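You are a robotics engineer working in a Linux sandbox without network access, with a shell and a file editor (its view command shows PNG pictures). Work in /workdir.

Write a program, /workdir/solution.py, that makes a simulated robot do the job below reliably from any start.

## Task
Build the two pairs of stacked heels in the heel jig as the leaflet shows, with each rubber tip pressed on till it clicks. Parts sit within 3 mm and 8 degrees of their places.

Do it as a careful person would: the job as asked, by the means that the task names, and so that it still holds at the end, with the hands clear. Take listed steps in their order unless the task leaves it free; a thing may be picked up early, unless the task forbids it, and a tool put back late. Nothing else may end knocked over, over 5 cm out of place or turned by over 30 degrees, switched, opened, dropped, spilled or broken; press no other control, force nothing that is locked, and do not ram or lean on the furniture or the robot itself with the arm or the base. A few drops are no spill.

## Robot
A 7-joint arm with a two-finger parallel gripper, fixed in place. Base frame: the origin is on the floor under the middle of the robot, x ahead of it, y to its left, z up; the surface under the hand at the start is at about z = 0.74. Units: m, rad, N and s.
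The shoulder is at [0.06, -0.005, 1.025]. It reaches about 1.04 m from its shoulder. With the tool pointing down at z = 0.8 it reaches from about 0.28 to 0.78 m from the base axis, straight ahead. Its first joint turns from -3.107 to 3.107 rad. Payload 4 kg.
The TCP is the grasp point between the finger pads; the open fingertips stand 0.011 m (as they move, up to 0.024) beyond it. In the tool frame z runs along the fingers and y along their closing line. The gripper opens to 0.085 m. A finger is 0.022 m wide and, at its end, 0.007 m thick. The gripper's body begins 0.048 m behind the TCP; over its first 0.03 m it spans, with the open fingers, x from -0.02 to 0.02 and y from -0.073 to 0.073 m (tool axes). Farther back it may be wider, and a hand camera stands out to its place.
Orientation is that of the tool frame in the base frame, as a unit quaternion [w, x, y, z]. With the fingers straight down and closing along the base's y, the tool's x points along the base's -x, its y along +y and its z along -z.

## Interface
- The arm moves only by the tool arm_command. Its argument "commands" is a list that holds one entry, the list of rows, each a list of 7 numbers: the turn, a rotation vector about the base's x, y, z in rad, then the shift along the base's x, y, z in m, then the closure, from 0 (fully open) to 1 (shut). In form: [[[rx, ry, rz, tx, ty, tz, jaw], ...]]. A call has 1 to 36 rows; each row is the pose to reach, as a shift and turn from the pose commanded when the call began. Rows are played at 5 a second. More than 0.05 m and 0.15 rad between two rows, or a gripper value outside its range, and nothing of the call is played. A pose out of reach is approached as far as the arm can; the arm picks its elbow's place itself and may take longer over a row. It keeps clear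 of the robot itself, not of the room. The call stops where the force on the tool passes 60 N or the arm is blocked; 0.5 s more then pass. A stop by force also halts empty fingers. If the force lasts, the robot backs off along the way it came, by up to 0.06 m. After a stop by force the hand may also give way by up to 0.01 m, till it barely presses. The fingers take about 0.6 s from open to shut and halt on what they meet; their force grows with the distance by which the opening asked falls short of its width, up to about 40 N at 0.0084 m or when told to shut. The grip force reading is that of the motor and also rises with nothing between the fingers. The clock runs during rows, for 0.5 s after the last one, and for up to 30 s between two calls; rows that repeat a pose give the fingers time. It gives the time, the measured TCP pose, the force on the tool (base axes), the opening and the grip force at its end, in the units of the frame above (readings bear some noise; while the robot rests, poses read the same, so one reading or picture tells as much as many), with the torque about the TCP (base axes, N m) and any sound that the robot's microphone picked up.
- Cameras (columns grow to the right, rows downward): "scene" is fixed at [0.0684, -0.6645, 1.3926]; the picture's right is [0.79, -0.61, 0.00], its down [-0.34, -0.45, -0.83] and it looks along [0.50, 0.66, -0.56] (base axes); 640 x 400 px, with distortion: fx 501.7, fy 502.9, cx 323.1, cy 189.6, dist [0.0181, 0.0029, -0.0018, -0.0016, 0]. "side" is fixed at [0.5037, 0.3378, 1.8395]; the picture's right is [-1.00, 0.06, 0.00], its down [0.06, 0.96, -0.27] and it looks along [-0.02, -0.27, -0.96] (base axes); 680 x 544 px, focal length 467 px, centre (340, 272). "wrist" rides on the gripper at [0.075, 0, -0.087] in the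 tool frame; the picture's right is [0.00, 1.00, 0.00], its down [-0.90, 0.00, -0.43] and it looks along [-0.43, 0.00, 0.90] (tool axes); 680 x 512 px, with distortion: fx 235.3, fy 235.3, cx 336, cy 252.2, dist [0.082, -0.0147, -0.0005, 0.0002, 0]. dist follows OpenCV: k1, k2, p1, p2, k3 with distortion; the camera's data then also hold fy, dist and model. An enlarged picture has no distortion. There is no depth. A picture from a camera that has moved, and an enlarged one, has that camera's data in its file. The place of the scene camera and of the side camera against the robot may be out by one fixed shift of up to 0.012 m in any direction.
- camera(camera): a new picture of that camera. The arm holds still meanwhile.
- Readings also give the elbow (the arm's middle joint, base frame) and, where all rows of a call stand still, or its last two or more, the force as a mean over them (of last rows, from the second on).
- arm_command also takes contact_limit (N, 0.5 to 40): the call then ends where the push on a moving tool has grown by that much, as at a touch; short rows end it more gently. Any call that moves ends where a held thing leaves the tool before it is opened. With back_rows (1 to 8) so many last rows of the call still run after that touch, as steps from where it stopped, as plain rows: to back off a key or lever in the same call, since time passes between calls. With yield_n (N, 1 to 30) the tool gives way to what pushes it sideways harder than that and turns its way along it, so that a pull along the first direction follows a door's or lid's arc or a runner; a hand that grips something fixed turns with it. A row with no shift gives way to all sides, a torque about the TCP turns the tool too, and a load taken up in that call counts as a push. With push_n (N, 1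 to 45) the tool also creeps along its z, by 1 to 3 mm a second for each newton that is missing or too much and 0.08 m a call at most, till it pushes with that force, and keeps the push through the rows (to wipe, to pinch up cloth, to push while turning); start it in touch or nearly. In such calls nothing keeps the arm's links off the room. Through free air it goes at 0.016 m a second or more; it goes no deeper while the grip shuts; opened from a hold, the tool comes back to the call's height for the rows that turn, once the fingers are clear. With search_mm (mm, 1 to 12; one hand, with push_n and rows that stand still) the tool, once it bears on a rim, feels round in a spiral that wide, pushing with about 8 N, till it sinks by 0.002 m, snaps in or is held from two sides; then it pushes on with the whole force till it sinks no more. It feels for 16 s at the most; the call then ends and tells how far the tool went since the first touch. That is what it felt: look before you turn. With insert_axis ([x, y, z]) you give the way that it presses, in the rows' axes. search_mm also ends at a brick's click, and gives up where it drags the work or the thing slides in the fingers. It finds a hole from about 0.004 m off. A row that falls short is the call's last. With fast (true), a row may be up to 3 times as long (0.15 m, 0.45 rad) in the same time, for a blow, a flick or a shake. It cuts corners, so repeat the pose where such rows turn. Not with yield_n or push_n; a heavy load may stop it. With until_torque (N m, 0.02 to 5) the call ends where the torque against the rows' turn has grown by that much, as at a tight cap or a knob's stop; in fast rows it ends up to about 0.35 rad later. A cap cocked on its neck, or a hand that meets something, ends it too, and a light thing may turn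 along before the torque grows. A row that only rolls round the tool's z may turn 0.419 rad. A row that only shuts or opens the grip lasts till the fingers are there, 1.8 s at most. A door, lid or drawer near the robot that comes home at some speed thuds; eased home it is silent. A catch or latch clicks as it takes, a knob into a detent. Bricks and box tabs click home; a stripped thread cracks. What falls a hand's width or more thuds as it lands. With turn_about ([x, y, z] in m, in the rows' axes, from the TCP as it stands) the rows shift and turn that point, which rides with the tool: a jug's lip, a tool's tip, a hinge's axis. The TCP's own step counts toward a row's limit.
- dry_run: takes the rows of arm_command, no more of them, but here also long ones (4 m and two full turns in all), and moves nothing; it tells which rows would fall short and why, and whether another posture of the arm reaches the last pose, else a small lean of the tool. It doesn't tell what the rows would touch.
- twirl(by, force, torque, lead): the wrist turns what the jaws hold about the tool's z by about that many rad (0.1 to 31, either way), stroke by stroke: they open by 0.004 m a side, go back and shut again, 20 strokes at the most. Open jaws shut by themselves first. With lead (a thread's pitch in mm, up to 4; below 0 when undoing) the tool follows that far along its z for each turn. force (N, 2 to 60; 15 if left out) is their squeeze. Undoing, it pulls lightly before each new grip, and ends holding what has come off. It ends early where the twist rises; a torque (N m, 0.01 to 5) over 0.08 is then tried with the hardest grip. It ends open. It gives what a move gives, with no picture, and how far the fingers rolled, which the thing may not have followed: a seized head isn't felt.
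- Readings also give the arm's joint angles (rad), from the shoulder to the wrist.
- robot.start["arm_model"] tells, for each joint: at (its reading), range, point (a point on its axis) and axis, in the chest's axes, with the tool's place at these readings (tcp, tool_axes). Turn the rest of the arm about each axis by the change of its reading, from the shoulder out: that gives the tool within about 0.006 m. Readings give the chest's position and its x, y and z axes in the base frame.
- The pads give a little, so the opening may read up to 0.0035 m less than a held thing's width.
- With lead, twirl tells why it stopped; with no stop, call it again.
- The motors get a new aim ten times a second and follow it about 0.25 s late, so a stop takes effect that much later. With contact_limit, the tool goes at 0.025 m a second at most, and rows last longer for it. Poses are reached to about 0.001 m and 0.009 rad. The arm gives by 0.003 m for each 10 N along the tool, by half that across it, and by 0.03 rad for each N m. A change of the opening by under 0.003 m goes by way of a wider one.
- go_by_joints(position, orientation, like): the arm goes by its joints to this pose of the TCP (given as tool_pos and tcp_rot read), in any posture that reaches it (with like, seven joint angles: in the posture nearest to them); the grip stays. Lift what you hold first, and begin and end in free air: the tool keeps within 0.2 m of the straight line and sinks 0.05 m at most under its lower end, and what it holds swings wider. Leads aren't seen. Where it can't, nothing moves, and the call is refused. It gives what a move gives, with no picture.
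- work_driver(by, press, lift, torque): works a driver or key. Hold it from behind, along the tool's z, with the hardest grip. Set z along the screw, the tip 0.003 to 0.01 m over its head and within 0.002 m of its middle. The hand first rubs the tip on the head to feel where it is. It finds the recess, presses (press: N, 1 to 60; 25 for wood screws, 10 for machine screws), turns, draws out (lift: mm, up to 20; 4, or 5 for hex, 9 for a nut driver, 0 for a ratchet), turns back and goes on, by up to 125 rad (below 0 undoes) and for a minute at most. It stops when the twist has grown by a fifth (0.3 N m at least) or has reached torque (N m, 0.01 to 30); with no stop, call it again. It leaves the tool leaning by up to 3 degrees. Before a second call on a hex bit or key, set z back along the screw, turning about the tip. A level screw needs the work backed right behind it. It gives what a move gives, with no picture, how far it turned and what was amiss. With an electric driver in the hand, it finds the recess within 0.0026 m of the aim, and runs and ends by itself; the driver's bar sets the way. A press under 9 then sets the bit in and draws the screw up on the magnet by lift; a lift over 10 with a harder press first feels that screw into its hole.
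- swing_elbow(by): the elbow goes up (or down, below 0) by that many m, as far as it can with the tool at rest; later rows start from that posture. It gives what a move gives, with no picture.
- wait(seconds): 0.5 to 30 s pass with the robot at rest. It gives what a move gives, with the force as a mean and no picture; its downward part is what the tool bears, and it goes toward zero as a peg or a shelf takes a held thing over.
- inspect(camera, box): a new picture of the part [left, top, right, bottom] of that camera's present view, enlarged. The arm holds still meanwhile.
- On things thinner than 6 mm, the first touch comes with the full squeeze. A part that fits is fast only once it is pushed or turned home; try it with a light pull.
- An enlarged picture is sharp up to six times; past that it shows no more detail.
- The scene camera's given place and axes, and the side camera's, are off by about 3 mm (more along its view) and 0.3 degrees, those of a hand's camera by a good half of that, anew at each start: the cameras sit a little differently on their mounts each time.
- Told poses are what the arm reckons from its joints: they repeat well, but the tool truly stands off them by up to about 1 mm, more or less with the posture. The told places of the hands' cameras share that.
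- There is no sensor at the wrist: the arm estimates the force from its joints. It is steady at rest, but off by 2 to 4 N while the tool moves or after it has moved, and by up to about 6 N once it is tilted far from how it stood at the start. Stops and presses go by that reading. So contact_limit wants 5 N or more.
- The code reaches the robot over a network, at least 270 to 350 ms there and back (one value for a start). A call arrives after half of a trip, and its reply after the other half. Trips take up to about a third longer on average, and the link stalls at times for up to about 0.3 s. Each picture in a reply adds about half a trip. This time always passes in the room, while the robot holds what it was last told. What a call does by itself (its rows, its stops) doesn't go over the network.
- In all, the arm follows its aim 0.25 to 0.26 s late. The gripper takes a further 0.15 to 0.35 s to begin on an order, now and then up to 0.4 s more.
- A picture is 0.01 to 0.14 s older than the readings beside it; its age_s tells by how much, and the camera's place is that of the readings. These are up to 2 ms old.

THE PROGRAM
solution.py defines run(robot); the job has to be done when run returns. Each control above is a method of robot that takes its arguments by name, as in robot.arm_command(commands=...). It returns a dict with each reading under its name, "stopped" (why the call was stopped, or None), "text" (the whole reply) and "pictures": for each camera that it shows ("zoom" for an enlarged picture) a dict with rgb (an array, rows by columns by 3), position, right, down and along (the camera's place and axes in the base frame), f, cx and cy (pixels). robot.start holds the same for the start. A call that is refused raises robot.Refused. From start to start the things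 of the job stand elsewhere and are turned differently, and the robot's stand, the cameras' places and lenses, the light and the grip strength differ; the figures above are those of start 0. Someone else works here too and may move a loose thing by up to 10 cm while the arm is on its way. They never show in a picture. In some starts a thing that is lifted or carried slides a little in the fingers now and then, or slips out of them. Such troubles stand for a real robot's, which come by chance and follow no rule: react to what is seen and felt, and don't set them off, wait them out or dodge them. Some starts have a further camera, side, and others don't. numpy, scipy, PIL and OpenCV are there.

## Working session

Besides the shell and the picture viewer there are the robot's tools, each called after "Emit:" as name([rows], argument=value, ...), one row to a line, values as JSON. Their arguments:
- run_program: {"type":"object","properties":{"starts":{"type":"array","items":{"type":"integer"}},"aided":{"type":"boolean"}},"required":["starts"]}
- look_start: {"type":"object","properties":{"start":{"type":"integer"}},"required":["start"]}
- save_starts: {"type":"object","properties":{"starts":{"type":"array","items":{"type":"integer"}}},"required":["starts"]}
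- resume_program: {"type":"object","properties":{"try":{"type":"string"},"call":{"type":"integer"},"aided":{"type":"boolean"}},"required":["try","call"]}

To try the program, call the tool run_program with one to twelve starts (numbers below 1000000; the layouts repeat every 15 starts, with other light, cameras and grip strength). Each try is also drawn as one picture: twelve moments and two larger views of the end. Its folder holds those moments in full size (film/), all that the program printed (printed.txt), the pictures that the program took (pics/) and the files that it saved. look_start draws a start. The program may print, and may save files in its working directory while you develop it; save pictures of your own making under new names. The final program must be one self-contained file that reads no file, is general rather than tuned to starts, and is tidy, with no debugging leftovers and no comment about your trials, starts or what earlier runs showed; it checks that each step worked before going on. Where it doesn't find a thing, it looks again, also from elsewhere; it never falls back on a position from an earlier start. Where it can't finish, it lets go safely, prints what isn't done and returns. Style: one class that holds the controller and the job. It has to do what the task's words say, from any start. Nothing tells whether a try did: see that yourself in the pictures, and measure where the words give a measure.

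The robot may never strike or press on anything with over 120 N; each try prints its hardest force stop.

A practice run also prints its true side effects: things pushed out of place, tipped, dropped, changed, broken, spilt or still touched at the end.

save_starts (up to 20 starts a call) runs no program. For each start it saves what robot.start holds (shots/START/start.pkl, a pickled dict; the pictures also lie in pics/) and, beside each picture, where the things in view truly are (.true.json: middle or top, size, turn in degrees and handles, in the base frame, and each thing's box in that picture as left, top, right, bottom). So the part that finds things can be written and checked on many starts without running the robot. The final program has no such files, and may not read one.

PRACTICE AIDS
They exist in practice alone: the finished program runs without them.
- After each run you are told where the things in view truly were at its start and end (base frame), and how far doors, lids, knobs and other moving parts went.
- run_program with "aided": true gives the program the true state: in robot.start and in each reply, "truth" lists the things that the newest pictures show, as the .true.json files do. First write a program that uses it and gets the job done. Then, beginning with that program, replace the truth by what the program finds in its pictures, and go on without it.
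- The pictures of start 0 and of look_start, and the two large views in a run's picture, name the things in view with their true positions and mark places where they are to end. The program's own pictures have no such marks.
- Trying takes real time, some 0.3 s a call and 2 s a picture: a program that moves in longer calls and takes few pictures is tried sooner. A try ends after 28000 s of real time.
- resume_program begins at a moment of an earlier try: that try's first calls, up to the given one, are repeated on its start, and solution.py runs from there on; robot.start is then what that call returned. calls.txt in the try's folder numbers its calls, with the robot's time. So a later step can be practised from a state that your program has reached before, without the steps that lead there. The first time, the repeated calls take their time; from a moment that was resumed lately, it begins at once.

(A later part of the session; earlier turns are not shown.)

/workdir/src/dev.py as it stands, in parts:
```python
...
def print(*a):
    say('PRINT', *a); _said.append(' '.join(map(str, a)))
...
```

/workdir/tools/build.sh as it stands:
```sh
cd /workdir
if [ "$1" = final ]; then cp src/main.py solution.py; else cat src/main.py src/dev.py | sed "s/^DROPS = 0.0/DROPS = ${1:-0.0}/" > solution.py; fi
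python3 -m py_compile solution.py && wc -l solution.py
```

Emit:
run_program(starts=[3011,3012,3013,3014,3015,3016,3017,3018,3019,3020,3021,3022])

```text
start 3011: the program ran to its end; ended at 650 s after 310 calls; force stops 0; side effects: none; picture: runs/020_start3011/film.png
truly, at the start (base frame, m): red heel core middle [0.654, 0.329, 0.767], turned 83.0 degrees; cream heel lift middle [0.555, 0.266, 0.744], turned -95.0 degrees; brown heel lift middle [0.528, -0.141, 0.744], turned 54.0 degrees; red heel core middle [0.736, -0.366, 0.767], turned -27.0 degrees; cream heel lift middle [0.633, -0.334, 0.744], turned 28.0 degrees; brown heel lift middle [0.619, 0.477, 0.744], turned -76.0 degrees; black heel core middle [0.634, -0.435, 0.767], turned -70.0 degrees; orange heel lift middle [0.493, 0.41, 0.744], turned 141.0 degrees; grey heel lift middle [0.793, -0.237, 0.744], turned 114.0 degrees; black heel core middle [0.572, 0.343, 0.767], turned 90.0 degrees; orange heel lift middle [0.514, -0.037, 0.744], turned 1.0 degrees; grey heel lift middle [0.765, 0.339, 0.744], turned 114.0 degrees; rubber heel tip middle [0.485, 0.222, 0.744], turned -113.0 degrees; rubber heel tip middle [0.502, -0.267, 0.744], turned -28.0 degrees; rubber heel tip middle [0.469, 0.11, 0.744], turned -30.0 degrees; rubber heel tip middle [0.589, -0.249, 0.744], turned -173.0 degrees
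truly, at the end (base frame, m): red heel core middle [0.63, 0.136, 0.779], turned -90.0 degrees; cream heel lift middle [0.632, 0.136, 0.788], turned -90.0 degrees; brown heel lift middle [0.631, 0.053, 0.797], turned -90.0 degrees; red heel core middle [0.63, 0.052, 0.779], turned -90.0 degrees; cream heel lift middle [0.632, 0.052, 0.788], turned -90.0 degrees; brown heel lift middle [0.632, 0.137, 0.797], turned -90.0 degrees; black heel core middle [0.63, -0.115, 0.779], turned -90.0 degrees; orange heel lift middle [0.632, -0.116, 0.788], turned -90.0 degrees; grey heel lift middle [0.632, -0.116, 0.797], turned -90.0 degrees; black heel core middle [0.63, -0.032, 0.779], turned -90.0 degrees; orange heel lift middle [0.632, -0.031, 0.788], turned -90.0 degrees; grey heel lift middle [0.633, -0.032, 0.797], turned -90.0 degrees; rubber heel tip middle [0.632, 0.052, 0.807], turned -90.0 degrees; rubber heel tip middle [0.633, -0.032, 0.807], turned -90.0 degrees; rubber heel tip middle [0.632, 0.136, 0.807], turned -90.0 degrees; rubber heel tip middle [0.632, -0.115, 0.807], turned -90.0 degrees
Setback: the black core is not where it was
All four heels are built, and each tip has clicked.

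start 3012: the program ran to its end; ended at 580 s after 284 calls; force stops 0; side effects: none; picture: runs/020_start3012/film.png
truly, at the start (base frame, m): red heel core middle [0.726, 0.297, 0.767], turned -85.0 degrees; cream heel lift middle [0.492, 0.463, 0.744], turned -73.0 degrees; brown heel lift middle [0.456, -0.318, 0.744], turned 179.0 degrees; red heel core middle [0.607, -0.245, 0.767], turned 91.0 degrees; cream heel lift middle [0.699, -0.308, 0.744], turned -139.0 degrees; brown heel lift middle [0.447, -0.089, 0.744], turned -101.0 degrees; black heel core middle [0.561, -0.408, 0.767], turned -57.0 degrees; orange heel lift middle [0.449, 0.228, 0.744], turned -33.0 degrees; grey heel lift middle [0.581, -0.325, 0.744], turned 63.0 degrees; black heel core middle [0.449, 0.321, 0.767], turned 93.0 degrees; orange heel lift middle [0.47, -0.179, 0.744], turned 171.0 degrees; grey heel lift middle [0.523, 0.318, 0.744], turned -100.0 degrees; rubber heel tip middle [0.577, 0.245, 0.744], turned -52.0 degrees; rubber heel tip middle [0.407, -0.005, 0.744], turned -9.0 degrees; rubber heel tip middle [0.46, 0.116, 0.744], turned -139.0 degrees; rubber heel tip middle [0.49, 0.032, 0.744], turned -134.0 degrees
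truly, at the end (base frame, m): red heel core middle [0.58, 0.136, 0.779], turned -90.0 degrees; cream heel lift middle [0.582, 0.136, 0.788], turned -90.0 degrees; brown heel lift middle [0.582, 0.136, 0.797], turned -90.0 degrees; red heel core middle [0.581, 0.052, 0.779], turned -90.0 degrees; cream heel lift middle [0.582, 0.052, 0.788], turned -90.0 degrees; brown heel lift middle [0.582, 0.052, 0.797], turned -90.0 degrees; black heel core middle [0.58, -0.116, 0.779], turned -89.0 degrees; orange heel lift middle [0.582, -0.032, 0.788], turned -90.0 degrees; grey heel lift middle [0.582, -0.116, 0.797], turned -90.0 degrees; black heel core middle [0.58, -0.032, 0.779], turned -90.0 degrees; orange heel lift middle [0.582, -0.116, 0.788], turned -89.0 degrees; grey heel lift middle [0.582, -0.031, 0.797], turned -90.0 degrees; rubber heel tip middle [0.582, -0.116, 0.807], turned -90.0 degrees; rubber heel tip middle [0.582, -0.032, 0.807], turned -90.0 degrees; rubber heel tip middle [0.583, 0.136, 0.807], turned -90.0 degrees; rubber heel tip middle [0.583, 0.052, 0.807], turned -90.0 degrees
All four heels are built, and each tip has clicked.

start 3013: the program ran to its end; ended at 555 s after 283 calls; force stops 0; side effects: none; picture: runs/020_start3013/film.png
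truly, at the start (base frame, m): red heel core middle [0.555, 0.209, 0.767], turned -88.0 degrees; cream heel lift middle [0.505, 0.005, 0.744], turned -69.0 degrees; brown heel lift middle [0.437, -0.072, 0.744], turned -161.0 degrees; red heel core middle [0.666, -0.483, 0.767], turned -90.0 degrees; cream heel lift middle [0.462, -0.302, 0.744], turned 96.0 degrees; brown heel lift middle [0.631, 0.381, 0.744], turned -100.0 degrees; black heel core middle [0.545, -0.388, 0.767], turned -8.0 degrees; orange heel lift middle [0.426, 0.295, 0.744], turned 163.0 degrees; grey heel lift middle [0.715, -0.34, 0.744], turned 129.0 degrees; black heel core middle [0.503, 0.131, 0.767], turned 80.0 degrees; orange heel lift middle [0.438, -0.504, 0.744], turned -61.0 degrees; grey heel lift middle [0.625, 0.265, 0.744], turned -88.0 degrees; rubber heel tip middle [0.42, 0.106, 0.744], turned -105.0 degrees; rubber heel tip middle [0.401, 0.039, 0.744], turned -9.0 degrees; rubber heel tip middle [0.414, -0.23, 0.744], turned 171.0 degrees; rubber heel tip middle [0.484, -0.177, 0.744], turned 27.0 degrees
truly, at the end (base frame, m): red heel core middle [0.58, 0.086, 0.779], turned -90.0 degrees; cream heel lift middle [0.582, 0.087, 0.788], turned -90.0 degrees; brown heel lift middle [0.582, 0.001, 0.797], turned -90.0 degrees; red heel core middle [0.58, 0.002, 0.779], turned -90.0 degrees; cream heel lift middle [0.582, 0.001, 0.788], turned -90.0 degrees; brown heel lift middle [0.582, 0.087, 0.797], turned -90.0 degrees; black heel core middle [0.58, -0.166, 0.779], turned -90.0 degrees; orange heel lift middle [0.582, -0.082, 0.788], turned -89.0 degrees; grey heel lift middle [0.582, -0.166, 0.797], turned -90.0 degrees; black heel core middle [0.58, -0.082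, 0.779], turned -90.0 degrees; orange heel lift middle [0.581, -0.167, 0.788], turned -89.0 degrees; grey heel lift middle [0.582, -0.082, 0.797], turned -90.0 degrees; rubber heel tip middle [0.583, 0.086, 0.807], turned -90.0 degrees; rubber heel tip middle [0.582, 0.002, 0.807], turned -90.0 degrees; rubber heel tip middle [0.582, -0.082, 0.807], turned -90.0 degrees; rubber heel tip middle [0.582, -0.166, 0.807], turned -90.0 degrees
All four heels are built, and each tip has clicked.

start 3014: the program ran to its end; ended at 575 s after 277 calls; force stops 0; side effects: none; picture: runs/020_start3014/film.png
truly, at the start (base frame, m): red heel core middle [0.43, 0.19, 0.767], turned 47.0 degrees; cream heel lift middle [0.496, 0.283, 0.744], turned 90.0 degrees; brown heel lift middle [0.615, -0.277, 0.744], turned -162.0 degrees; red heel core middle [0.476, -0.242, 0.767], turned 28.0 degrees; cream heel lift middle [0.43, -0.364, 0.744], turned 40.0 degrees; brown heel lift middle [0.523, 0.196, 0.744], turned -143.0 degrees; black heel core middle [0.518, -0.347, 0.767], turned 166.0 degrees; orange heel lift middle [0.466, 0.066, 0.744], turned 109.0 degrees; grey heel lift middle [0.396, -0.1, 0.744], turned 136.0 degrees; black heel core middle [0.427, 0.394, 0.767], turned -139.0 degrees; orange heel lift middle [0.72, -0.306, 0.744], turned -112.0 degrees; grey heel lift middle [0.623, 0.173, 0.744], turned -47.0 degrees; rubber heel tip middle [0.624, 0.282, 0.744], turned -88.0 degrees; rubber heel tip middle [0.477, -0.147, 0.744], turned 156.0 degrees; rubber heel tip middle [0.478, -0.036, 0.744], turned -11.0 degrees; rubber heel tip middle [0.396, -0.019, 0.744], turned -154.0 degrees
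truly, at the end (base frame, m): red heel core middle [0.58, 0.086, 0.779], turned -90.0 degrees; cream heel lift middle [0.581, 0.086, 0.788], turned -90.0 degrees; brown heel lift middle [0.582, 0.002, 0.797], turned -90.0 degrees; red heel core middle [0.58, 0.003, 0.779], turned -89.0 degrees; cream heel lift middle [0.582, 0.002, 0.788], turned -90.0 degrees; brown heel lift middle [0.583, 0.086, 0.797], turned -90.0 degrees; black heel core middle [0.58, -0.166, 0.779], turned -90.0 degrees; orange heel lift middle [0.582, -0.082, 0.788], turned -90.0 degrees; grey heel lift middle [0.582, -0.082, 0.797], turned -90.0 degrees; black heel core middle [0.58, -0.082, 0.779], turned -90.0 degrees; orange heel lift middle [0.582, -0.165, 0.788], turned -90.0 degrees; grey heel lift middle [0.582, -0.166, 0.797], turned -90.0 degrees; rubber heel tip middle [0.582, 0.086, 0.807], turned -90.0 degrees; rubber heel tip middle [0.582, -0.166, 0.807], turned -90.0 degrees; rubber heel tip middle [0.582, 0.003, 0.807], turned -90.0 degrees; rubber heel tip middle [0.582, -0.082, 0.807], turned -90.0 degrees
All four heels are built, and each tip has clicked.

start 3015: the program ran to its end; ended at 587 s after 290 calls; force stops 0; side effects: none; picture: runs/020_start3015/film.png
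truly, at the start (base frame, m): red heel core middle [0.483, 0.289, 0.767], turned 153.0 degrees; cream heel lift middle [0.499, 0.2, 0.744], turned -90.0 degrees; brown heel lift middle [0.479, 0.017, 0.744], turned -33.0 degrees; red heel core middle [0.782, -0.341, 0.767], turned 163.0 degrees; cream heel lift middle [0.451, -0.068, 0.744], turned -25.0 degrees; brown heel lift middle [0.543, 0.104, 0.744], turned -150.0 degrees; black heel core middle [0.597, -0.264, 0.767], turned -99.0 degrees; orange heel lift middle [0.468, 0.11, 0.744], turned -175.0 degrees; grey heel lift middle [0.505, -0.312, 0.744], turned 74.0 degrees; black heel core middle [0.583, 0.468, 0.767], turned -87.0 degrees; orange heel lift middle [0.5, -0.156, 0.744], turned 127.0 degrees; grey heel lift middle [0.718, 0.283, 0.744], turned 43.0 degrees; rubber heel tip middle [0.625, 0.345, 0.744], turned -130.0 degrees; rubber heel tip middle [0.554, -0.383, 0.744], turned -14.0 degrees; rubber heel tip middle [0.491, 0.431, 0.744], turned 2.0 degrees; rubber heel tip middle [0.563, 0.002, 0.744], turned 35.0 degrees
truly, at the end (base frame, m): red heel core middle [0.63, 0.136, 0.779], turned -89.0 degrees; cream heel lift middle [0.632, 0.136, 0.788], turned -89.0 degrees; brown heel lift middle [0.632, 0.052, 0.797], turned -90.0 degrees; red heel core middle [0.63, 0.052, 0.779], turned -90.0 degrees; cream heel lift middle [0.632, 0.053, 0.788], turned -90.0 degrees; brown heel lift middle [0.632, 0.136, 0.797], turned -89.0 degrees; black heel core middle [0.631, -0.116, 0.779], turned -90.0 degrees; orange heel lift middle [0.631, -0.032, 0.788], turned -90.0 degrees; grey heel lift middle [0.633, -0.116, 0.797], turned -89.0 degrees; black heel core middle [0.63, -0.032,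 0.779], turned -90.0 degrees; orange heel lift middle [0.632, -0.116, 0.788], turned -90.0 degrees; grey heel lift middle [0.632, -0.032, 0.797], turned -90.0 degrees; rubber heel tip middle [0.632, 0.136, 0.807], turned -90.0 degrees; rubber heel tip middle [0.633, -0.116, 0.807], turned -90.0 degrees; rubber heel tip middle [0.633, 0.052, 0.807], turned -90.0 degrees; rubber heel tip middle [0.632, -0.032, 0.807], turned -90.0 degrees
All four heels are built, and each tip has clicked.

start 3016: the program ran to its end; ended at 535 s after 269 calls; force stops 0; side effects: none; picture: runs/020_start3016/film.png
truly, at the start (base frame, m): red heel core middle [0.603, 0.311, 0.767], turned -84.0 degrees; cream heel lift middle [0.447, 0.27, 0.744], turned -136.0 degrees; brown heel lift middle [0.502, -0.162, 0.744], turned -2.0 degrees; red heel core middle [0.539, -0.247, 0.767], turned 87.0 degrees; cream heel lift middle [0.523, -0.382, 0.744], turned 180.0 degrees; brown heel lift middle [0.597, 0.398, 0.744], turned 55.0 degrees; black heel core middle [0.649, -0.256, 0.767], turned -55.0 degrees; orange heel lift middle [0.426, 0.473, 0.744], turned 162.0 degrees; grey heel lift middle [0.447, -0.32, 0.744], turned -5.0 degrees; black heel core middle [0.718, 0.403, 0.767], turned 131.0 degrees; orange heel lift middle [0.465, -0.074, 0.744], turned -73.0 degrees; grey heel lift middle [0.503, 0.351, 0.744], turned -89.0 degrees; rubber heel tip middle [0.519, 0.52, 0.744], turned -12.0 degrees; rubber heel tip middle [0.386, -0.07, 0.744], turned -51.0 degrees; rubber heel tip middle [0.436, 0.177, 0.744], turned -71.0 degrees; rubber heel tip middle [0.415, 0.01, 0.744], turned -124.0 degrees
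truly, at the end (base frame, m): red heel core middle [0.58, 0.186, 0.779], turned -90.0 degrees; cream heel lift middle [0.582, 0.186, 0.788], turned -90.0 degrees; brown heel lift middle [0.582, 0.102, 0.797], turned -90.0 degrees; red heel core middle [0.58, 0.102, 0.779], turned -90.0 degrees; cream heel lift middle [0.582, 0.102, 0.788], turned -90.0 degrees; brown heel lift middle [0.582, 0.186, 0.797], turned -90.0 degrees; black heel core middle [0.58, -0.066, 0.779], turned -90.0 degrees; orange heel lift middle [0.581, 0.019, 0.788], turned -90.0 degrees; grey heel lift middle [0.582, -0.066, 0.797], turned -90.0 degrees; black heel core middle [0.58, 0.018, 0.779], turned -89.0 degrees; orange heel lift middle [0.582, -0.066, 0.788], turned -90.0 degrees; grey heel lift middle [0.581, 0.018, 0.797], turned -90.0 degrees; rubber heel tip middle [0.582, 0.102, 0.807], turned -90.0 degrees; rubber heel tip middle [0.583, -0.066, 0.807], turned -90.0 degrees; rubber heel tip middle [0.582, 0.186, 0.807], turned -90.0 degrees; rubber heel tip middle [0.582, 0.018, 0.807], turned -90.0 degrees
Setback: the red core is not where it was
All four heels are built, and each tip has clicked.

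start 3017: the program ran to its end; ended at 751 s after 336 calls; force stops 0; side effects: none; picture: runs/020_start3017/film.png
truly, at the start (base frame, m): red heel core middle [0.801, 0.376, 0.767], turned -52.0 degrees; cream heel lift middle [0.502, -0.046, 0.744], turned 178.0 degrees; brown heel lift middle [0.821, -0.442, 0.744], turned -165.0 degrees; red heel core middle [0.717, -0.386, 0.767], turned -99.0 degrees; cream heel lift middle [0.62, -0.465, 0.744], turned 144.0 degrees; brown heel lift middle [0.655, 0.233, 0.744], turned 30.0 degrees; black heel core middle [0.519, -0.278, 0.767], turned -108.0 degrees; orange heel lift middle [0.514, 0.349, 0.744], turned -47.0 degrees; grey heel lift middle [0.597, -0.385, 0.744], turned 69.0 degrees; black heel core middle [0.621, 0.36, 0.767], turned 174.0 degrees; orange heel lift middle [0.518, -0.485, 0.744], turned 39.0 degrees; grey heel lift middle [0.512, 0.227, 0.744], turned 74.0 degrees; rubber heel tip middle [0.56, 0.153, 0.744], turned -179.0 degrees; rubber heel tip middle [0.617, -0.282, 0.744], turned 116.0 degrees; rubber heel tip middle [0.572, -0.079, 0.744], turned -126.0 degrees; rubber heel tip middle [0.693, -0.274, 0.744], turned 34.0 degrees
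truly, at the end (base frame, m): red heel core middle [0.68, 0.086, 0.779], turned -90.0 degrees; cream heel lift middle [0.682, 0.002, 0.788], turned -90.0 degrees; brown heel lift middle [0.681, 0.002, 0.797], turned -90.0 degrees; red heel core middle [0.68, 0.002, 0.779], turned -90.0 degrees; cream heel lift middle [0.682, 0.086, 0.788], turned -90.0 degrees; brown heel lift middle [0.682, 0.086, 0.797], turned -90.0 degrees; black heel core middle [0.68, -0.166, 0.779], turned -90.0 degrees; orange heel lift middle [0.682, -0.082, 0.788], turned -91.0 degrees; grey heel lift middle [0.682, -0.166, 0.797], turned -90.0 degrees; black heel core middle [0.68, -0.082, 0.779], turned -90.0 degrees; orange heel lift middle [0.682, -0.166, 0.788], turned -90.0 degrees; grey heel lift middle [0.682, -0.082, 0.797], turned -91.0 degrees; rubber heel tip middle [0.683, 0.086, 0.807], turned -90.0 degrees; rubber heel tip middle [0.682, -0.166, 0.807], turned -90.0 degrees; rubber heel tip middle [0.683, -0.082, 0.807], turned -90.0 degrees; rubber heel tip middle [0.682, 0.002, 0.807], turned -90.0 degrees
Setback: the fingers did not close on the brown lift
Setback: the fingers did not close on the rubber tip
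All four heels are built, and each tip has clicked.

start 3018: the program ran to its end; ended at 583 s after 280 calls; force stops 0; side effects: none; picture: runs/020_start3018/film.png
truly, at the start (base frame, m): red heel core middle [0.641, 0.392, 0.767], turned -9.0 degrees; cream heel lift middle [0.546, 0.352, 0.744], turned 114.0 degrees; brown heel lift middle [0.428, 0.07, 0.744], turned 23.0 degrees; red heel core middle [0.542, -0.252, 0.767], turned 108.0 degrees; cream heel lift middle [0.437, -0.142, 0.744], turned 107.0 degrees; brown heel lift middle [0.4, 0.54, 0.744], turned -5.0 degrees; black heel core middle [0.664, -0.179, 0.767], turned 153.0 degrees; orange heel lift middle [0.454, 0.361, 0.744], turned 6.0 degrees; grey heel lift middle [0.378, -0.288, 0.744], turned 117.0 degrees; black heel core middle [0.555, 0.44, 0.767], turned -100.0 degrees; orange heel lift middle [0.359, -0.129, 0.744], turned -75.0 degrees; grey heel lift middle [0.483, 0.563, 0.744], turned 86.0 degrees; rubber heel tip middle [0.386, 0.175, 0.744], turned 31.0 degrees; rubber heel tip middle [0.416, -0.025, 0.744], turned -110.0 degrees; rubber heel tip middle [0.454, 0.451, 0.744], turned 38.0 degrees; rubber heel tip middle [0.571, -0.173, 0.744], turned -178.0 degrees
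truly, at the end (base frame, m): red heel core middle [0.53, 0.236, 0.779], turned -90.0 degrees; cream heel lift middle [0.531, 0.236, 0.788], turned -89.0 degrees; brown heel lift middle [0.532, 0.152, 0.797], turned -90.0 degrees; red heel core middle [0.53, 0.152, 0.779], turned -90.0 degrees; cream heel lift middle [0.532, 0.152, 0.788], turned -90.0 degrees; brown heel lift middle [0.532, 0.236, 0.797], turned -90.0 degrees; black heel core middle [0.53, -0.016, 0.779], turned -90.0 degrees; orange heel lift middle [0.532, 0.069, 0.788], turned -90.0 degrees; grey heel lift middle [0.532, -0.016, 0.797], turned -90.0 degrees; black heel core middle [0.53, 0.068, 0.779], turned -90.0 degrees; orange heel lift middle [0.532, -0.016, 0.788], turned -90.0 degrees; grey heel lift middle [0.532, 0.069, 0.797], turned -90.0 degrees; rubber heel tip middle [0.532, 0.152, 0.807], turned -90.0 degrees; rubber heel tip middle [0.532, -0.016, 0.807], turned -90.0 degrees; rubber heel tip middle [0.532, 0.236, 0.807], turned -90.0 degrees; rubber heel tip middle [0.532, 0.068, 0.807], turned -90.0 degrees
All four heels are built, and each tip has clicked.

start 3019: the program ran to its end; ended at 575 s after 286 calls; force stops 0; side effects: none; picture: runs/020_start3019/film.png
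truly, at the start (base frame, m): red heel core middle [0.706, 0.222, 0.767], turned -159.0 degrees; cream heel lift middle [0.647, 0.335, 0.744], turned 126.0 degrees; brown heel lift middle [0.386, -0.161, 0.744], turned -44.0 degrees; red heel core middle [0.676, -0.363, 0.767], turned -111.0 degrees; cream heel lift middle [0.465, -0.251, 0.744], turned -100.0 degrees; brown heel lift middle [0.444, -0.013, 0.744], turned 7.0 degrees; black heel core middle [0.55, -0.352, 0.767], turned -78.0 degrees; orange heel lift middle [0.614, 0.201, 0.744], turned -151.0 degrees; grey heel lift middle [0.551, -0.459, 0.744], turned -46.0 degrees; black heel core middle [0.496, 0.247, 0.767], turned 32.0 degrees; orange heel lift middle [0.449, -0.334, 0.744], turned 3.0 degrees; grey heel lift middle [0.549, 0.406, 0.744], turned 88.0 degrees; rubber heel tip middle [0.441, 0.161, 0.744], turned 84.0 degrees; rubber heel tip middle [0.595, -0.264, 0.744], turned -64.0 degrees; rubber heel tip middle [0.481, -0.113, 0.744], turned 53.0 degrees; rubber heel tip middle [0.47, 0.089, 0.744], turned -38.0 degrees
truly, at the end (base frame, m): red heel core middle [0.58, 0.086, 0.779], turned -90.0 degrees; cream heel lift middle [0.582, 0.086, 0.788], turned -90.0 degrees; brown heel lift middle [0.583, 0.086, 0.797], turned -90.0 degrees; red heel core middle [0.58, 0.002, 0.779], turned -90.0 degrees; cream heel lift middle [0.582, 0.002, 0.788], turned -90.0 degrees; brown heel lift middle [0.583, 0.002, 0.797], turned -90.0 degrees; black heel core middle [0.58, -0.166, 0.779], turned -90.0 degrees; orange heel lift middle [0.582, -0.081, 0.788], turned -89.0 degrees; grey heel lift middle [0.582, -0.166, 0.797], turned -90.0 degrees; black heel core middle [0.58, -0.082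, 0.779], turned -90.0 degrees; orange heel lift middle [0.582, -0.166, 0.788], turned -89.0 degrees; grey heel lift middle [0.583, -0.082, 0.797], turned -90.0 degrees; rubber heel tip middle [0.583, 0.002, 0.807], turned -90.0 degrees; rubber heel tip middle [0.583, -0.166, 0.807], turned -90.0 degrees; rubber heel tip middle [0.583, -0.082, 0.807], turned -90.0 degrees; rubber heel tip middle [0.583, 0.086, 0.807], turned -90.0 degrees
All four heels are built, and each tip has clicked.

start 3020: the program ran to its end; ended at 548 s after 275 calls; force stops 0; side effects: none; picture: runs/020_start3020/film.png
truly, at the start (base frame, m): red heel core middle [0.592, 0.222, 0.767], turned 97.0 degrees; cream heel lift middle [0.389, 0.15, 0.744], turned 60.0 degrees; brown heel lift middle [0.559, -0.38, 0.744], turned -32.0 degrees; red heel core middle [0.564, -0.518, 0.767], turned 45.0 degrees; cream heel lift middle [0.399, -0.293, 0.744], turned 132.0 degrees; brown heel lift middle [0.483, 0.295, 0.744], turned -115.0 degrees; black heel core middle [0.507, -0.28, 0.767], turned -156.0 degrees; orange heel lift middle [0.385, 0.244, 0.744], turned -172.0 degrees; grey heel lift middle [0.474, -0.432, 0.744], turned -125.0 degrees; black heel core middle [0.499, 0.382, 0.767], turned 174.0 degrees; orange heel lift middle [0.399, -0.497, 0.744], turned -177.0 degrees; grey heel lift middle [0.416, 0.075, 0.744], turned -86.0 degrees; rubber heel tip middle [0.614, 0.351, 0.744], turned -54.0 degrees; rubber heel tip middle [0.328, -0.21, 0.744], turned -77.0 degrees; rubber heel tip middle [0.44, -0.082, 0.744], turned 35.0 degrees; rubber heel tip middle [0.427, -0.199, 0.744], turned -114.0 degrees
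truly, at the end (base frame, m): red heel core middle [0.53, 0.086, 0.779], turned -90.0 degrees; cream heel lift middle [0.532, 0.086, 0.788], turned -90.0 degrees; brown heel lift middle [0.533, 0.002, 0.797], turned -90.0 degrees; red heel core middle [0.53, 0.002, 0.779], turned -90.0 degrees; cream heel lift middle [0.531, 0.002, 0.788], turned -90.0 degrees; brown heel lift middle [0.532, 0.086, 0.797], turned -90.0 degrees; black heel core middle [0.53, -0.166, 0.779], turned -90.0 degrees; orange heel lift middle [0.532, -0.082, 0.788], turned -90.0 degrees; grey heel lift middle [0.532, -0.167, 0.797], turned -90.0 degrees; black heel core middle [0.53, -0.082, 0.779], turned -90.0 degrees; orange heel lift middle [0.532, -0.167, 0.788], turned -90.0 degrees; grey heel lift middle [0.532, -0.082, 0.797], turned -90.0 degrees; rubber heel tip middle [0.533, 0.086, 0.807], turned -90.0 degrees; rubber heel tip middle [0.533, 0.002, 0.807], turned -91.0 degrees; rubber heel tip middle [0.533, -0.082, 0.807], turned -90.0 degrees; rubber heel tip middle [0.532, -0.166, 0.807], turned -90.0 degrees
Setback: the rubber tip is not where it was
All four heels are built, and each tip has clicked.

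start 3021: the program ran to its end; ended at 613 s after 284 calls; force stops 0; side effects: none; picture: runs/020_start3021/film.png
truly, at the start (base frame, m): red heel core middle [0.423, 0.126, 0.767], turned -131.0 degrees; cream heel lift middle [0.504, 0.362, 0.744], turned 80.0 degrees; brown heel lift middle [0.52, -0.439, 0.744], turned 139.0 degrees; red heel core middle [0.629, -0.399, 0.767], turned 160.0 degrees; cream heel lift middle [0.438, -0.379, 0.744], turned -119.0 degrees; brown heel lift middle [0.72, 0.276, 0.744], turned 175.0 degrees; black heel core middle [0.435, -0.504, 0.767], turned -20.0 degrees; orange heel lift middle [0.611, 0.278, 0.744], turned 32.0 degrees; grey heel lift middle [0.477, -0.205, 0.744], turned -154.0 degrees; black heel core middle [0.43, 0.34, 0.767], turned -2.0 degrees; orange heel lift middle [0.537, -0.291, 0.744], turned -117.0 degrees; grey heel lift middle [0.636, 0.393, 0.744], turned -78.0 degrees; rubber heel tip middle [0.515, 0.198, 0.744], turned -111.0 degrees; rubber heel tip middle [0.424, -0.12, 0.744], turned 101.0 degrees; rubber heel tip middle [0.409, 0.036, 0.744], turned 111.0 degrees; rubber heel tip middle [0.495, -0.11, 0.744], turned -1.0 degrees
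truly, at the end (base frame, m): red heel core middle [0.58, 0.086, 0.779], turned -90.0 degrees; cream heel lift middle [0.582, 0.087, 0.788], turned -90.0 degrees; brown heel lift middle [0.582, 0.002, 0.797], turned -90.0 degrees; red heel core middle [0.58, 0.002, 0.779], turned -90.0 degrees; cream heel lift middle [0.582, 0.002, 0.788], turned -90.0 degrees; brown heel lift middle [0.582, 0.086, 0.797], turned -90.0 degrees; black heel core middle [0.58, -0.166, 0.779], turned -89.0 degrees; orange heel lift middle [0.582, -0.082, 0.788], turned -91.0 degrees; grey heel lift middle [0.582, -0.166, 0.797], turned -89.0 degrees; black heel core middle [0.58, -0.082, 0.779], turned -91.0 degrees; orange heel lift middle [0.582, -0.165, 0.788], turned -89.0 degrees; grey heel lift middle [0.582, -0.082, 0.797], turned -90.0 degrees; rubber heel tip middle [0.583, 0.086, 0.807], turned -90.0 degrees; rubber heel tip middle [0.582, -0.166, 0.807], turned -90.0 degrees; rubber heel tip middle [0.582, 0.002, 0.807], turned -90.0 degrees; rubber heel tip middle [0.582, -0.082, 0.807], turned -90.0 degrees
Setback: the red core slipped out of the fingers
All four heels are built, and each tip has clicked.

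start 3022: the program ran to its end; ended at 610 s after 294 calls; force stops 0; side effects: none; picture: runs/020_start3022/film.png
truly, at the start (base frame, m): red heel core middle [0.642, 0.363, 0.767], turned -83.0 degrees; cream heel lift middle [0.466, 0.54, 0.744], turned 62.0 degrees; brown heel lift middle [0.539, -0.254, 0.744], turned -111.0 degrees; red heel core middle [0.744, -0.281, 0.767], turned -36.0 degrees; cream heel lift middle [0.624, -0.189, 0.744], turned 167.0 degrees; brown heel lift middle [0.499, 0.392, 0.744], turned 55.0 degrees; black heel core middle [0.571, -0.108, 0.767], turned -88.0 degrees; orange heel lift middle [0.747, 0.44, 0.744], turned 39.0 degrees; grey heel lift middle [0.541, -0.365, 0.744], turned -63.0 degrees; black heel core middle [0.611, 0.448, 0.767], turned 148.0 degrees; orange heel lift middle [0.493, -0.028, 0.744], turned -36.0 degrees; grey heel lift middle [0.446, 0.265, 0.744], turned 1.0 degrees; rubber heel tip middle [0.444, 0.143, 0.744], turned 112.0 degrees; rubber heel tip middle [0.747, -0.178, 0.744], turned -22.0 degrees; rubber heel tip middle [0.535, 0.2, 0.744], turned 27.0 degrees; rubber heel tip middle [0.533, 0.088, 0.744], turned 86.0 degrees
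truly, at the end (base frame, m): red heel core middle [0.63, 0.236, 0.779], turned -90.0 degrees; cream heel lift middle [0.631, 0.237, 0.788], turned -90.0 degrees; brown heel lift middle [0.632, 0.152, 0.797], turned -90.0 degrees; red heel core middle [0.63, 0.152, 0.779], turned -90.0 degrees; cream heel lift middle [0.632, 0.152, 0.788], turned -90.0 degrees; brown heel lift middle [0.631, 0.236, 0.797], turned -90.0 degrees; black heel core middle [0.63, -0.016, 0.779], turned -90.0 degrees; orange heel lift middle [0.631, 0.068, 0.788], turned -90.0 degrees; grey heel lift middle [0.632, -0.016, 0.797], turned -90.0 degrees; black heel core middle [0.63, 0.068, 0.779], turned -90.0 degrees; orange heel lift middle [0.632, -0.016, 0.788], turned -90.0 degrees; grey heel lift middle [0.632, 0.067, 0.797], turned -90.0 degrees; rubber heel tip middle [0.633, 0.152, 0.807], turned -89.0 degrees; rubber heel tip middle [0.632, -0.016, 0.807], turned -90.0 degrees; rubber heel tip middle [0.632, 0.236, 0.807], turned -90.0 degrees; rubber heel tip middle [0.632, 0.068, 0.807], turned -90.0 degrees
All four heels are built, and each tip has clicked.
```

```bash
cd /workdir && ls runs/020_start3017 runs/020_start3017/pics | head -20; ls runs/020_start3017/pics | wc -l; sed -n 1,5p runs/020_start3017/calls.txt | cut -c1-250; grep -n "" runs/020_start3017/calls.txt | sed -n 170,300p | cut -c1-110 | grep -i "inspect\|stop"
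```

```text
runs/020_start3017:
calls.txt
film
film.png
pics
printed.txt
solution.py

runs/020_start3017/pics:
000_scene.json
000_scene.png
000_side.json
000_side.png
000_wrist.json
000_wrist.png
003_zoom.json
003_zoom.png
006_zoom.json
006_zoom.png
008_zoom.json
164
1 7.6 s go_by_joints
2 8.0 s inspect
3 14.8 s arm_command
4 15.1 s inspect
5 17.5 s arm_command
170:170 358.7 s inspect
172:172 363.4 s inspect
178:178 377.0 s inspect
184:184 386.1 s inspect
187:187 394.3 s inspect
193:193 409.0 s inspect
199:199 418.3 s inspect
201:201 422.6 s inspect
207:207 438.8 s inspect
213:213 447.9 s inspect
216:216 455.7 s inspect
224:224 472.0 s inspect
226:226 475.3 s inspect
228:228 478.9 s inspect
230:230 501.5 s inspect
232:232 504.5 s inspect
234:234 507.3 s inspect
236:236 523.9 s inspect
246:246 546.3 s inspect
252:252 559.5 s inspect
258:258 568.7 s inspect
261:261 576.5 s inspect
266:266 586.8 s inspect
272:272 595.5 s inspect
274:274 600.6 s inspect
280:280 613.1 s inspect
286:286 621.9 s inspect
288:288 626.7 s inspect
296:296 642.7 s inspect
298:298 645.6 s inspect
300:300 648.6 s inspect
```

View /workdir/runs/020_start3017/film.png

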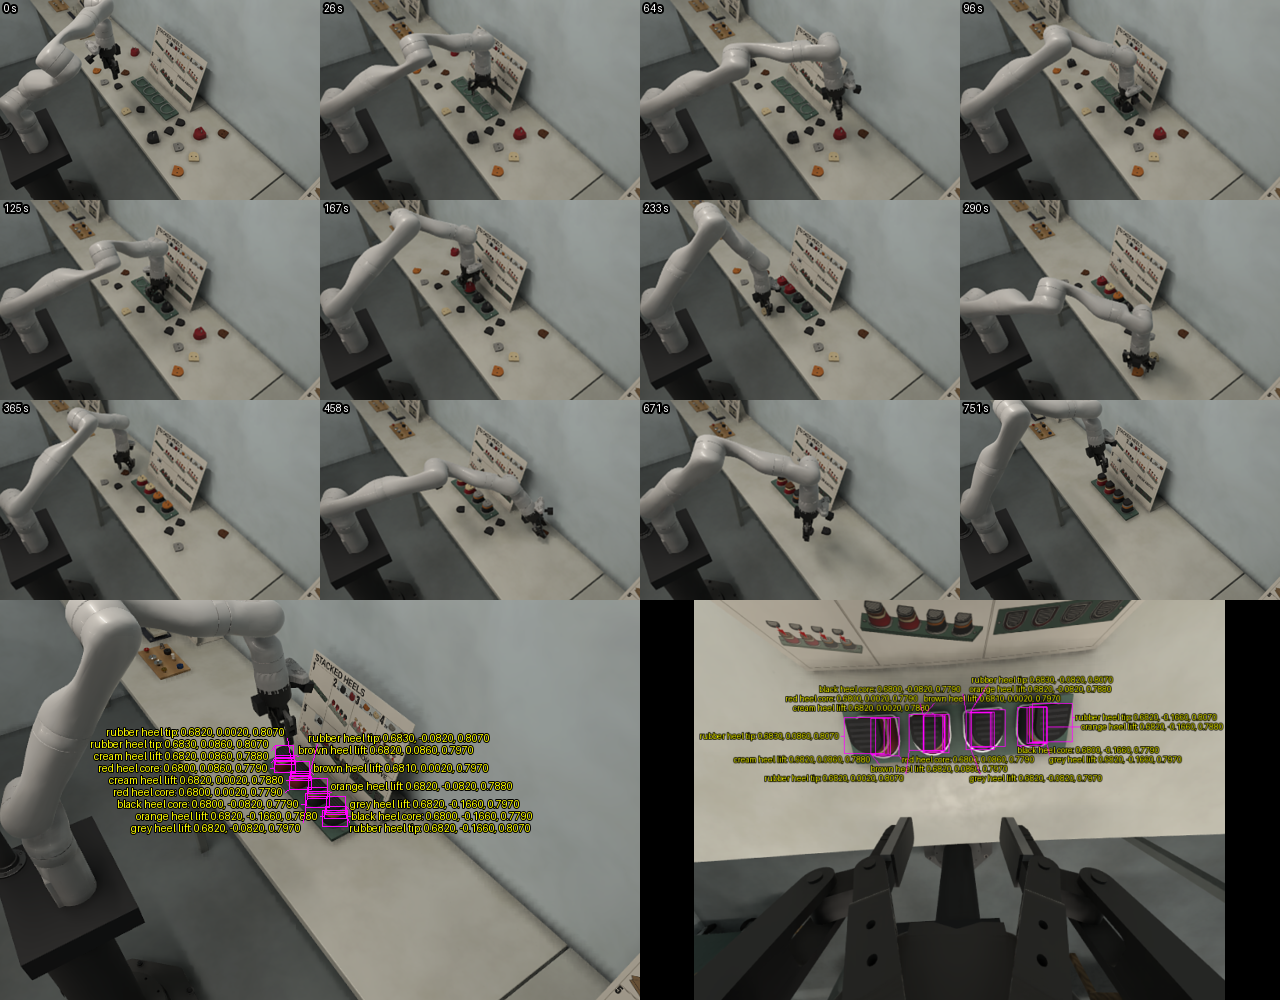

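```bash
cd /workdir && sh tools/build.sh && python3 - <<'E'
import cv2,numpy as np
ims=[cv2.resize(cv2.imread(f'/workdir/runs/020_start3017/pics/{n:03d}_zoom.png'),(560,420)) for n in (217,225,231,289,297,303) if cv2.imread(f'/workdir/runs/020_start3017/pics/{n:03d}_zoom.png') is not None]
print(len(ims))
import os; print([f for f in sorted(os.listdir('/workdir/runs/020_start3017/pics')) if f.endswith('png')][-36:])
E
```

```text
1355 solution.py
1
['231_zoom.png', '237_zoom.png', '239_zoom.png', '246_zoom.png', '252_zoom.png', '255_zoom.png', '264_zoom.png', '266_zoom.png', '268_zoom.png', '271_zoom.png', '273_zoom.png', '275_zoom.png', '277_zoom.png', '288_zoom.png', '295_zoom.png', '301_zoom.png', '304_zoom.png', '309_zoom.png', '316_zoom.png', '318_zoom.png', '324_zoom.png', '331_zoom.png', '333_zoom.png', '341_zoom.png', '343_zoom.png', '345_zoom.png', '348_zoom.png', '350_zoom.png', '352_zoom.png', '354_zoom.png', '361_zoom.png', '367_zoom.png', '369_zoom.png', '375_zoom.png', '381_zoom.png', '384_zoom.png'][ WARN:0@0.008] global loadsave.cpp:275 findDecoder imread_('/workdir/runs/020_start3017/pics/217_zoom.png'): can't open/read file: check file path/integrity
[ WARN:0@0.008] global loadsave.cpp:275 findDecoder imread_('/workdir/runs/020_start3017/pics/225_zoom.png'): can't open/read file: check file path/integrity
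[ WARN:0@0.032] global loadsave.cpp:275 findDecoder imread_('/workdir/runs/020_start3017/pics/289_zoom.png'): can't open/read file: check file path/integrity
[ WARN:0@0.032] global loadsave.cpp:275 findDecoder imread_('/workdir/runs/020_start3017/pics/297_zoom.png'): can't open/read file: check file path/integrity
[ WARN:0@0.032] global loadsave.cpp:275 findDecoder imread_('/workdir/runs/020_start3017/pics/303_zoom.png'): can't open/read file: check file path/integrity
```

Emit:
run_program(starts=[3017,3032,3047])

```text
start 3017: the program ran to its end; ended at 639 s after 311 calls; force stops 0; side effects: none; picture: runs/021_start3017/film.png
truly, at the start (base frame, m): red heel core middle [0.801, 0.376, 0.767], turned -52.0 degrees; cream heel lift middle [0.502, -0.046, 0.744], turned 178.0 degrees; brown heel lift middle [0.821, -0.442, 0.744], turned -165.0 degrees; red heel core middle [0.717, -0.386, 0.767], turned -99.0 degrees; cream heel lift middle [0.62, -0.465, 0.744], turned 144.0 degrees; brown heel lift middle [0.655, 0.233, 0.744], turned 30.0 degrees; black heel core middle [0.519, -0.278, 0.767], turned -108.0 degrees; orange heel lift middle [0.514, 0.349, 0.744], turned -47.0 degrees; grey heel lift middle [0.597, -0.385, 0.744], turned 69.0 degrees; black heel core middle [0.621, 0.36, 0.767], turned 174.0 degrees; orange heel lift middle [0.518, -0.485, 0.744], turned 39.0 degrees; grey heel lift middle [0.512, 0.227, 0.744], turned 74.0 degrees; rubber heel tip middle [0.56, 0.153, 0.744], turned -179.0 degrees; rubber heel tip middle [0.617, -0.282, 0.744], turned 116.0 degrees; rubber heel tip middle [0.572, -0.079, 0.744], turned -126.0 degrees; rubber heel tip middle [0.693, -0.274, 0.744], turned 34.0 degrees
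truly, at the end (base frame, m): red heel core middle [0.68, 0.086, 0.779], turned -90.0 degrees; cream heel lift middle [0.681, 0.001, 0.788], turned -89.0 degrees; brown heel lift middle [0.682, 0.002, 0.797], turned -90.0 degrees; red heel core middle [0.68, 0.002, 0.779], turned -90.0 degrees; cream heel lift middle [0.682, 0.086, 0.788], turned -89.0 degrees; brown heel lift middle [0.682, 0.086, 0.797], turned -89.0 degrees; black heel core middle [0.68, -0.166, 0.779], turned -90.0 degrees; orange heel lift middle [0.682, -0.082, 0.788], turned -90.0 degrees; grey heel lift middle [0.682, -0.165, 0.797], turned -90.0 degrees; black heel core middle [0.68, -0.082, 0.779], turned -89.0 degrees; orange heel lift middle [0.682, -0.166, 0.788], turned -90.0 degrees; grey heel lift middle [0.682, -0.082, 0.797], turned -90.0 degrees; rubber heel tip middle [0.683, 0.086, 0.807], turned -90.0 degrees; rubber heel tip middle [0.683, -0.166, 0.807], turned -90.0 degrees; rubber heel tip middle [0.683, -0.082, 0.807], turned -90.0 degrees; rubber heel tip middle [0.682, 0.002, 0.807], turned -90.0 degrees
stacks [4, 4, 4, 4] drops 0 said 2 All four heels are built, and each tip has clicked

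start 3032: the program ran to its end; ended at 617 s after 295 calls; force stops 0; side effects: none; picture: runs/021_start3032/film.png
truly, at the start (base frame, m): red heel core middle [0.8, 0.377, 0.767], turned -52.0 degrees; cream heel lift middle [0.502, -0.046, 0.744], turned 179.0 degrees; brown heel lift middle [0.821, -0.442, 0.744], turned -165.0 degrees; red heel core middle [0.717, -0.386, 0.767], turned -99.0 degrees; cream heel lift middle [0.621, -0.465, 0.744], turned 144.0 degrees; brown heel lift middle [0.655, 0.233, 0.744], turned 30.0 degrees; black heel core middle [0.519, -0.278, 0.767], turned -108.0 degrees; orange heel lift middle [0.514, 0.349, 0.744], turned -47.0 degrees; grey heel lift middle [0.597, -0.385, 0.744], turned 69.0 degrees; black heel core middle [0.621, 0.361, 0.767], turned 174.0 degrees; orange heel lift middle [0.518, -0.485, 0.744], turned 39.0 degrees; grey heel lift middle [0.512, 0.227, 0.744], turned 74.0 degrees; rubber heel tip middle [0.56, 0.153, 0.744], turned -179.0 degrees; rubber heel tip middle [0.617, -0.282, 0.744], turned 116.0 degrees; rubber heel tip middle [0.572, -0.079, 0.744], turned -126.0 degrees; rubber heel tip middle [0.693, -0.273, 0.744], turned 34.0 degrees
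truly, at the end (base frame, m): red heel core middle [0.68, 0.086, 0.779], turned -90.0 degrees; cream heel lift middle [0.682, 0.002, 0.788], turned -89.0 degrees; brown heel lift middle [0.682, 0.002, 0.797], turned -89.0 degrees; red heel core middle [0.68, 0.002, 0.779], turned -89.0 degrees; cream heel lift middle [0.681, 0.086, 0.788], turned -89.0 degrees; brown heel lift middle [0.682, 0.086, 0.797], turned -90.0 degrees; black heel core middle [0.68, -0.166, 0.779], turned -90.0 degrees; orange heel lift middle [0.682, -0.081, 0.788], turned -90.0 degrees; grey heel lift middle [0.681, -0.166, 0.797], turned -91.0 degrees; black heel core middle [0.68, -0.081, 0.779], turned -90.0 degrees; orange heel lift middle [0.681, -0.166, 0.788], turned -91.0 degrees; grey heel lift middle [0.682, -0.081, 0.797], turned -90.0 degrees; rubber heel tip middle [0.683, 0.086, 0.807], turned -90.0 degrees; rubber heel tip middle [0.683, 0.002, 0.807], turned -90.0 degrees; rubber heel tip middle [0.683, -0.081, 0.807], turned -90.0 degrees; rubber heel tip middle [0.682, -0.166, 0.807], turned -90.0 degrees
stacks [4, 4, 4, 4] drops 0 said 1 All four heels are built, and each tip has clicked

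start 3047: the program ran to its end; ended at 893 s after 396 calls; force stops 0; side effects: none; picture: runs/021_start3047/film.png
truly, at the start (base frame, m): red heel core middle [0.8, 0.377, 0.767], turned -52.0 degrees; cream heel lift middle [0.502, -0.046, 0.744], turned 179.0 degrees; brown heel lift middle [0.821, -0.442, 0.744], turned -165.0 degrees; red heel core middle [0.717, -0.386, 0.767], turned -99.0 degrees; cream heel lift middle [0.621, -0.465, 0.744], turned 144.0 degrees; brown heel lift middle [0.655, 0.233, 0.744], turned 30.0 degrees; black heel core middle [0.519, -0.278, 0.767], turned -108.0 degrees; orange heel lift middle [0.514, 0.349, 0.744], turned -47.0 degrees; grey heel lift middle [0.597, -0.385, 0.744], turned 69.0 degrees; black heel core middle [0.621, 0.361, 0.767], turned 174.0 degrees; orange heel lift middle [0.518, -0.485, 0.744], turned 39.0 degrees; grey heel lift middle [0.512, 0.227, 0.744], turned 74.0 degrees; rubber heel tip middle [0.56, 0.153, 0.744], turned -179.0 degrees; rubber heel tip middle [0.617, -0.282, 0.744], turned 116.0 degrees; rubber heel tip middle [0.572, -0.079, 0.744], turned -126.0 degrees; rubber heel tip middle [0.693, -0.273, 0.744], turned 34.0 degrees
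truly, at the end (base frame, m): red heel core middle [0.68, 0.086, 0.779], turned -90.0 degrees; cream heel lift middle [0.681, 0.002, 0.788], turned -90.0 degrees; brown heel lift middle [0.682, 0.002, 0.797], turned -90.0 degrees; red heel core middle [0.68, 0.002, 0.779], turned -90.0 degrees; cream heel lift middle [0.682, 0.086, 0.788], turned -90.0 degrees; brown heel lift middle [0.682, 0.085, 0.797], turned -90.0 degrees; black heel core middle [0.68, -0.166, 0.779], turned -89.0 degrees; orange heel lift middle [0.682, -0.081, 0.788], turned -90.0 degrees; grey heel lift middle [0.681, -0.166, 0.797], turned -89.0 degrees; black heel core middle [0.68, -0.081, 0.779], turned -90.0 degrees; orange heel lift middle [0.682, -0.165, 0.788], turned -90.0 degrees; grey heel lift middle [0.682, -0.082, 0.797], turned -90.0 degrees; rubber heel tip middle [0.682, 0.086, 0.807], turned -90.0 degrees; rubber heel tip middle [0.682, 0.002, 0.807], turned -89.0 degrees; rubber heel tip middle [0.682, -0.081, 0.807], turned -90.0 degrees; rubber heel tip middle [0.682, -0.166, 0.807], turned -90.0 degrees
stacks [4, 4, 4, 4] drops 0 said 6 All four heels are built, and each tip has clicked
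```

```bash
cd /workdir && sh tools/build.sh final; for s in 3017 3047; do echo "== $s"; grep -B5 "PRINT Setback" runs/021_start$s/log.txt | sed 's/ q \[[^]]*\]//' | cut -c1-210; done
```

```text
1230 solution.py
== 3017
#266 t=550.0 arm_command (16, [0.0046, -0.0008, -0.9874, 0.009, -0.3594, -0.0777, 0.2869]) {} p [0.6909, -0.274, 0.8022] F [0.5, -1.0, 1.7] w 0.0604 0.0  
>> confirm [rubber [ 0.6902 -0.2733  0.7392] yaw 33.8 z [-0.  0.  1.] sc 0.90 sh 0.59 me 0.00]
#267 t=550.0 picture 58
>> scan rec
<< scan cpu 0.2 (2, [])
PRINT Setback: the rubber tip is not where it was
== 3047
#34 t=80.0 arm_command (7, [0.0, -0.0, -0.0011, -0.0006, -0.0001, -0.0242, 0.196]) {'contact_limit': 7} p [0.5202, -0.2793, 0.7755] F [1.1, 0.6, 1.4] w 0.0688 0.1  
#35 t=81.9 arm_command (3, [0.0, -0.0, 0.0, 0.0, 0.0, 0.0, 1.0]) {} p [0.5203, -0.2794, 0.776] F [0.5, 0.3, 2.1] w 0.0531 37.5  
<< pick cpu 0.6 [black [-0.0005 -0.0032  0.0363] yaw 0.1 z [ 0.  0. -1.] sc 0.91 sh 0.92 me 0.00]
>> fit 3
#36 t=86.1 arm_command (14, [-0.0, 0.0, 0.3154, 0.1603, 0.1122, 0.031, 1.0]) {} p [0.6798, -0.1681, 0.8064] F [0.3, 0.7, 0.3] w 0.0 30.8  STOP stopped in row 14: the held thing left the tool; the commanded pose
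PRINT Setback: the black core slipped out of the fingers
--
#115 t=260.8 arm_command (6, [-0.001, -0.0017, 0.0018, -0.0002, -0.0004, -0.0238, 0.196]) {'contact_limit': 7} p [0.6716, 0.3348, 0.7754] F [1.1, 0.0, 2.2] w 0.0685 0.0  
#116 t=263.1 arm_command (3, [0.0, 0.0, -0.0, 0.0, 0.0, 0.0, 1.0]) {} p [0.6721, 0.3348, 0.7761] F [0.1, -0.7, 5.2] w 0.0531 37.8  
<< pick cpu 0.3 [red [ 0.0001 -0.0032  0.0364] yaw -0.1 z [-0.002  0.001 -1.   ] sc 0.91 sh 0.94 me 0.00]
>> fit 0
#117 t=266.3 arm_command (21, [-0.0, 0.0, -0.4998, 0.0084, -0.2488, 0.031, 1.0]) {} p [0.6029, 0.2008, 0.7957] F [1.0, -1.7, 1.7] w 0.0 27.7  STOP stopped in row 11: the held thing left the tool; the commanded 
PRINT Setback: the red core slipped out of the fingers
--
<< confirm cpu 0.3 [brown [ 0.8211 -0.4447  0.7397] yaw -164.4 z [-0.  0.  1.] sc 0.94 sh 0.74 me 0.00]
#258 t=564.1 arm_command (2, [-0.003, 0.0004, -0.0022, 0.0098, -0.0105, -0.0195, 0.2056]) {} p [0.8164, -0.444, 0.7793] F [0.5, -1.6, 1.3] w 0.0675 0.1  
#259 t=565.7 arm_command (4, [-0.003, 0.0004, -0.0022, 0.0007, 0.0002, -0.0146, 0.2056]) {'contact_limit': 7} p [0.818, -0.4436, 0.7654] F [1.3, -0.9, 1.2] w 0.0675 0.0  
#260 t=568.1 arm_command (3, [-0.0, 0.0, 0.0, 0.0, 0.0, 0.0, 1.0]) {} p [0.8194, -0.4448, 0.7743] F [-1.0, -1.8, 8.0] w 0.0 28.0  
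#261 t=570.5 arm_command (3, [0.0, -0.0, -0.0, 0.0, 0.0, 0.0, 0.2056]) {} p [0.8197, -0.445, 0.774] F [0.5, -0.3, 0.5] w 0.068 0.2  
PRINT Setback: the fingers did not close on the brown lift
--
#316 t=696.7 arm_command (4, [0.0, -0.002, 0.004, 0.0002, -0.0005, -0.0148, 0.2869]) {'contact_limit': 7} p [0.5595, 0.1515, 0.7642] F [-0.3, -0.6, 1.2] w 0.0605 0.0  
#317 t=698.6 arm_command (3, [0.0, -0.0, -0.0, 0.0, 0.0, 0.0, 1.0]) {} p [0.5595, 0.1513, 0.7639] F [0.1, -1.5, 0.5] w 0.0445 37.5  
<< pick cpu 0.2 [rubber [-0.0003  0.0016  0.0242] yaw -179.8 z [ 0.004 -0.002 -1.   ] sc 0.85 sh 0.94 me 0.00]
>> fit 0
#318 t=701.1 arm_command (23, [-0.0, 0.0, 1.5573, 0.1227, -0.0651, 0.079, 1.0]) {} p [0.5698, 0.1324, 0.8055] F [0.4, -1.3, 1.6] w 0.0 30.0  STOP stopped in row 8: the held thing left the tool; the commanded po
PRINT Setback: the rubber tip slipped out of the fingers
--
#350 t=780.5 arm_command (4, [-0.004, -0.0002, -0.0065, 0.0001, 0.0005, -0.015, 0.2869]) {'contact_limit': 7} p [0.566, 0.1699, 0.7633] F [-0.1, -1.1, 2.6] w 0.06 0.0  
#351 t=782.8 arm_command (3, [-0.0, -0.0, 0.0, 0.0, 0.0, 0.0, 1.0]) {} p [0.5656, 0.1704, 0.7638] F [1.2, -1.9, 1.7] w 0.0445 36.9  
<< pick cpu 0.2 [rubber [0.0001 0.0016 0.0241] yaw 179.9 z [ 0.004  0.    -1.   ] sc 0.88 sh 0.94 me 0.00]
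>> fit 0
#352 t=786.1 arm_command (23, [-0.0, -0.0, 1.4897, 0.1165, -0.0846, 0.079, 1.0]) {} p [0.588, 0.1193, 0.8056] F [1.3, -0.3, 0.5] w 0.0 30.9  STOP stopped in row 12: the held thing left the tool; the commanded p
PRINT Setback: the rubber tip slipped out of the fingers
```

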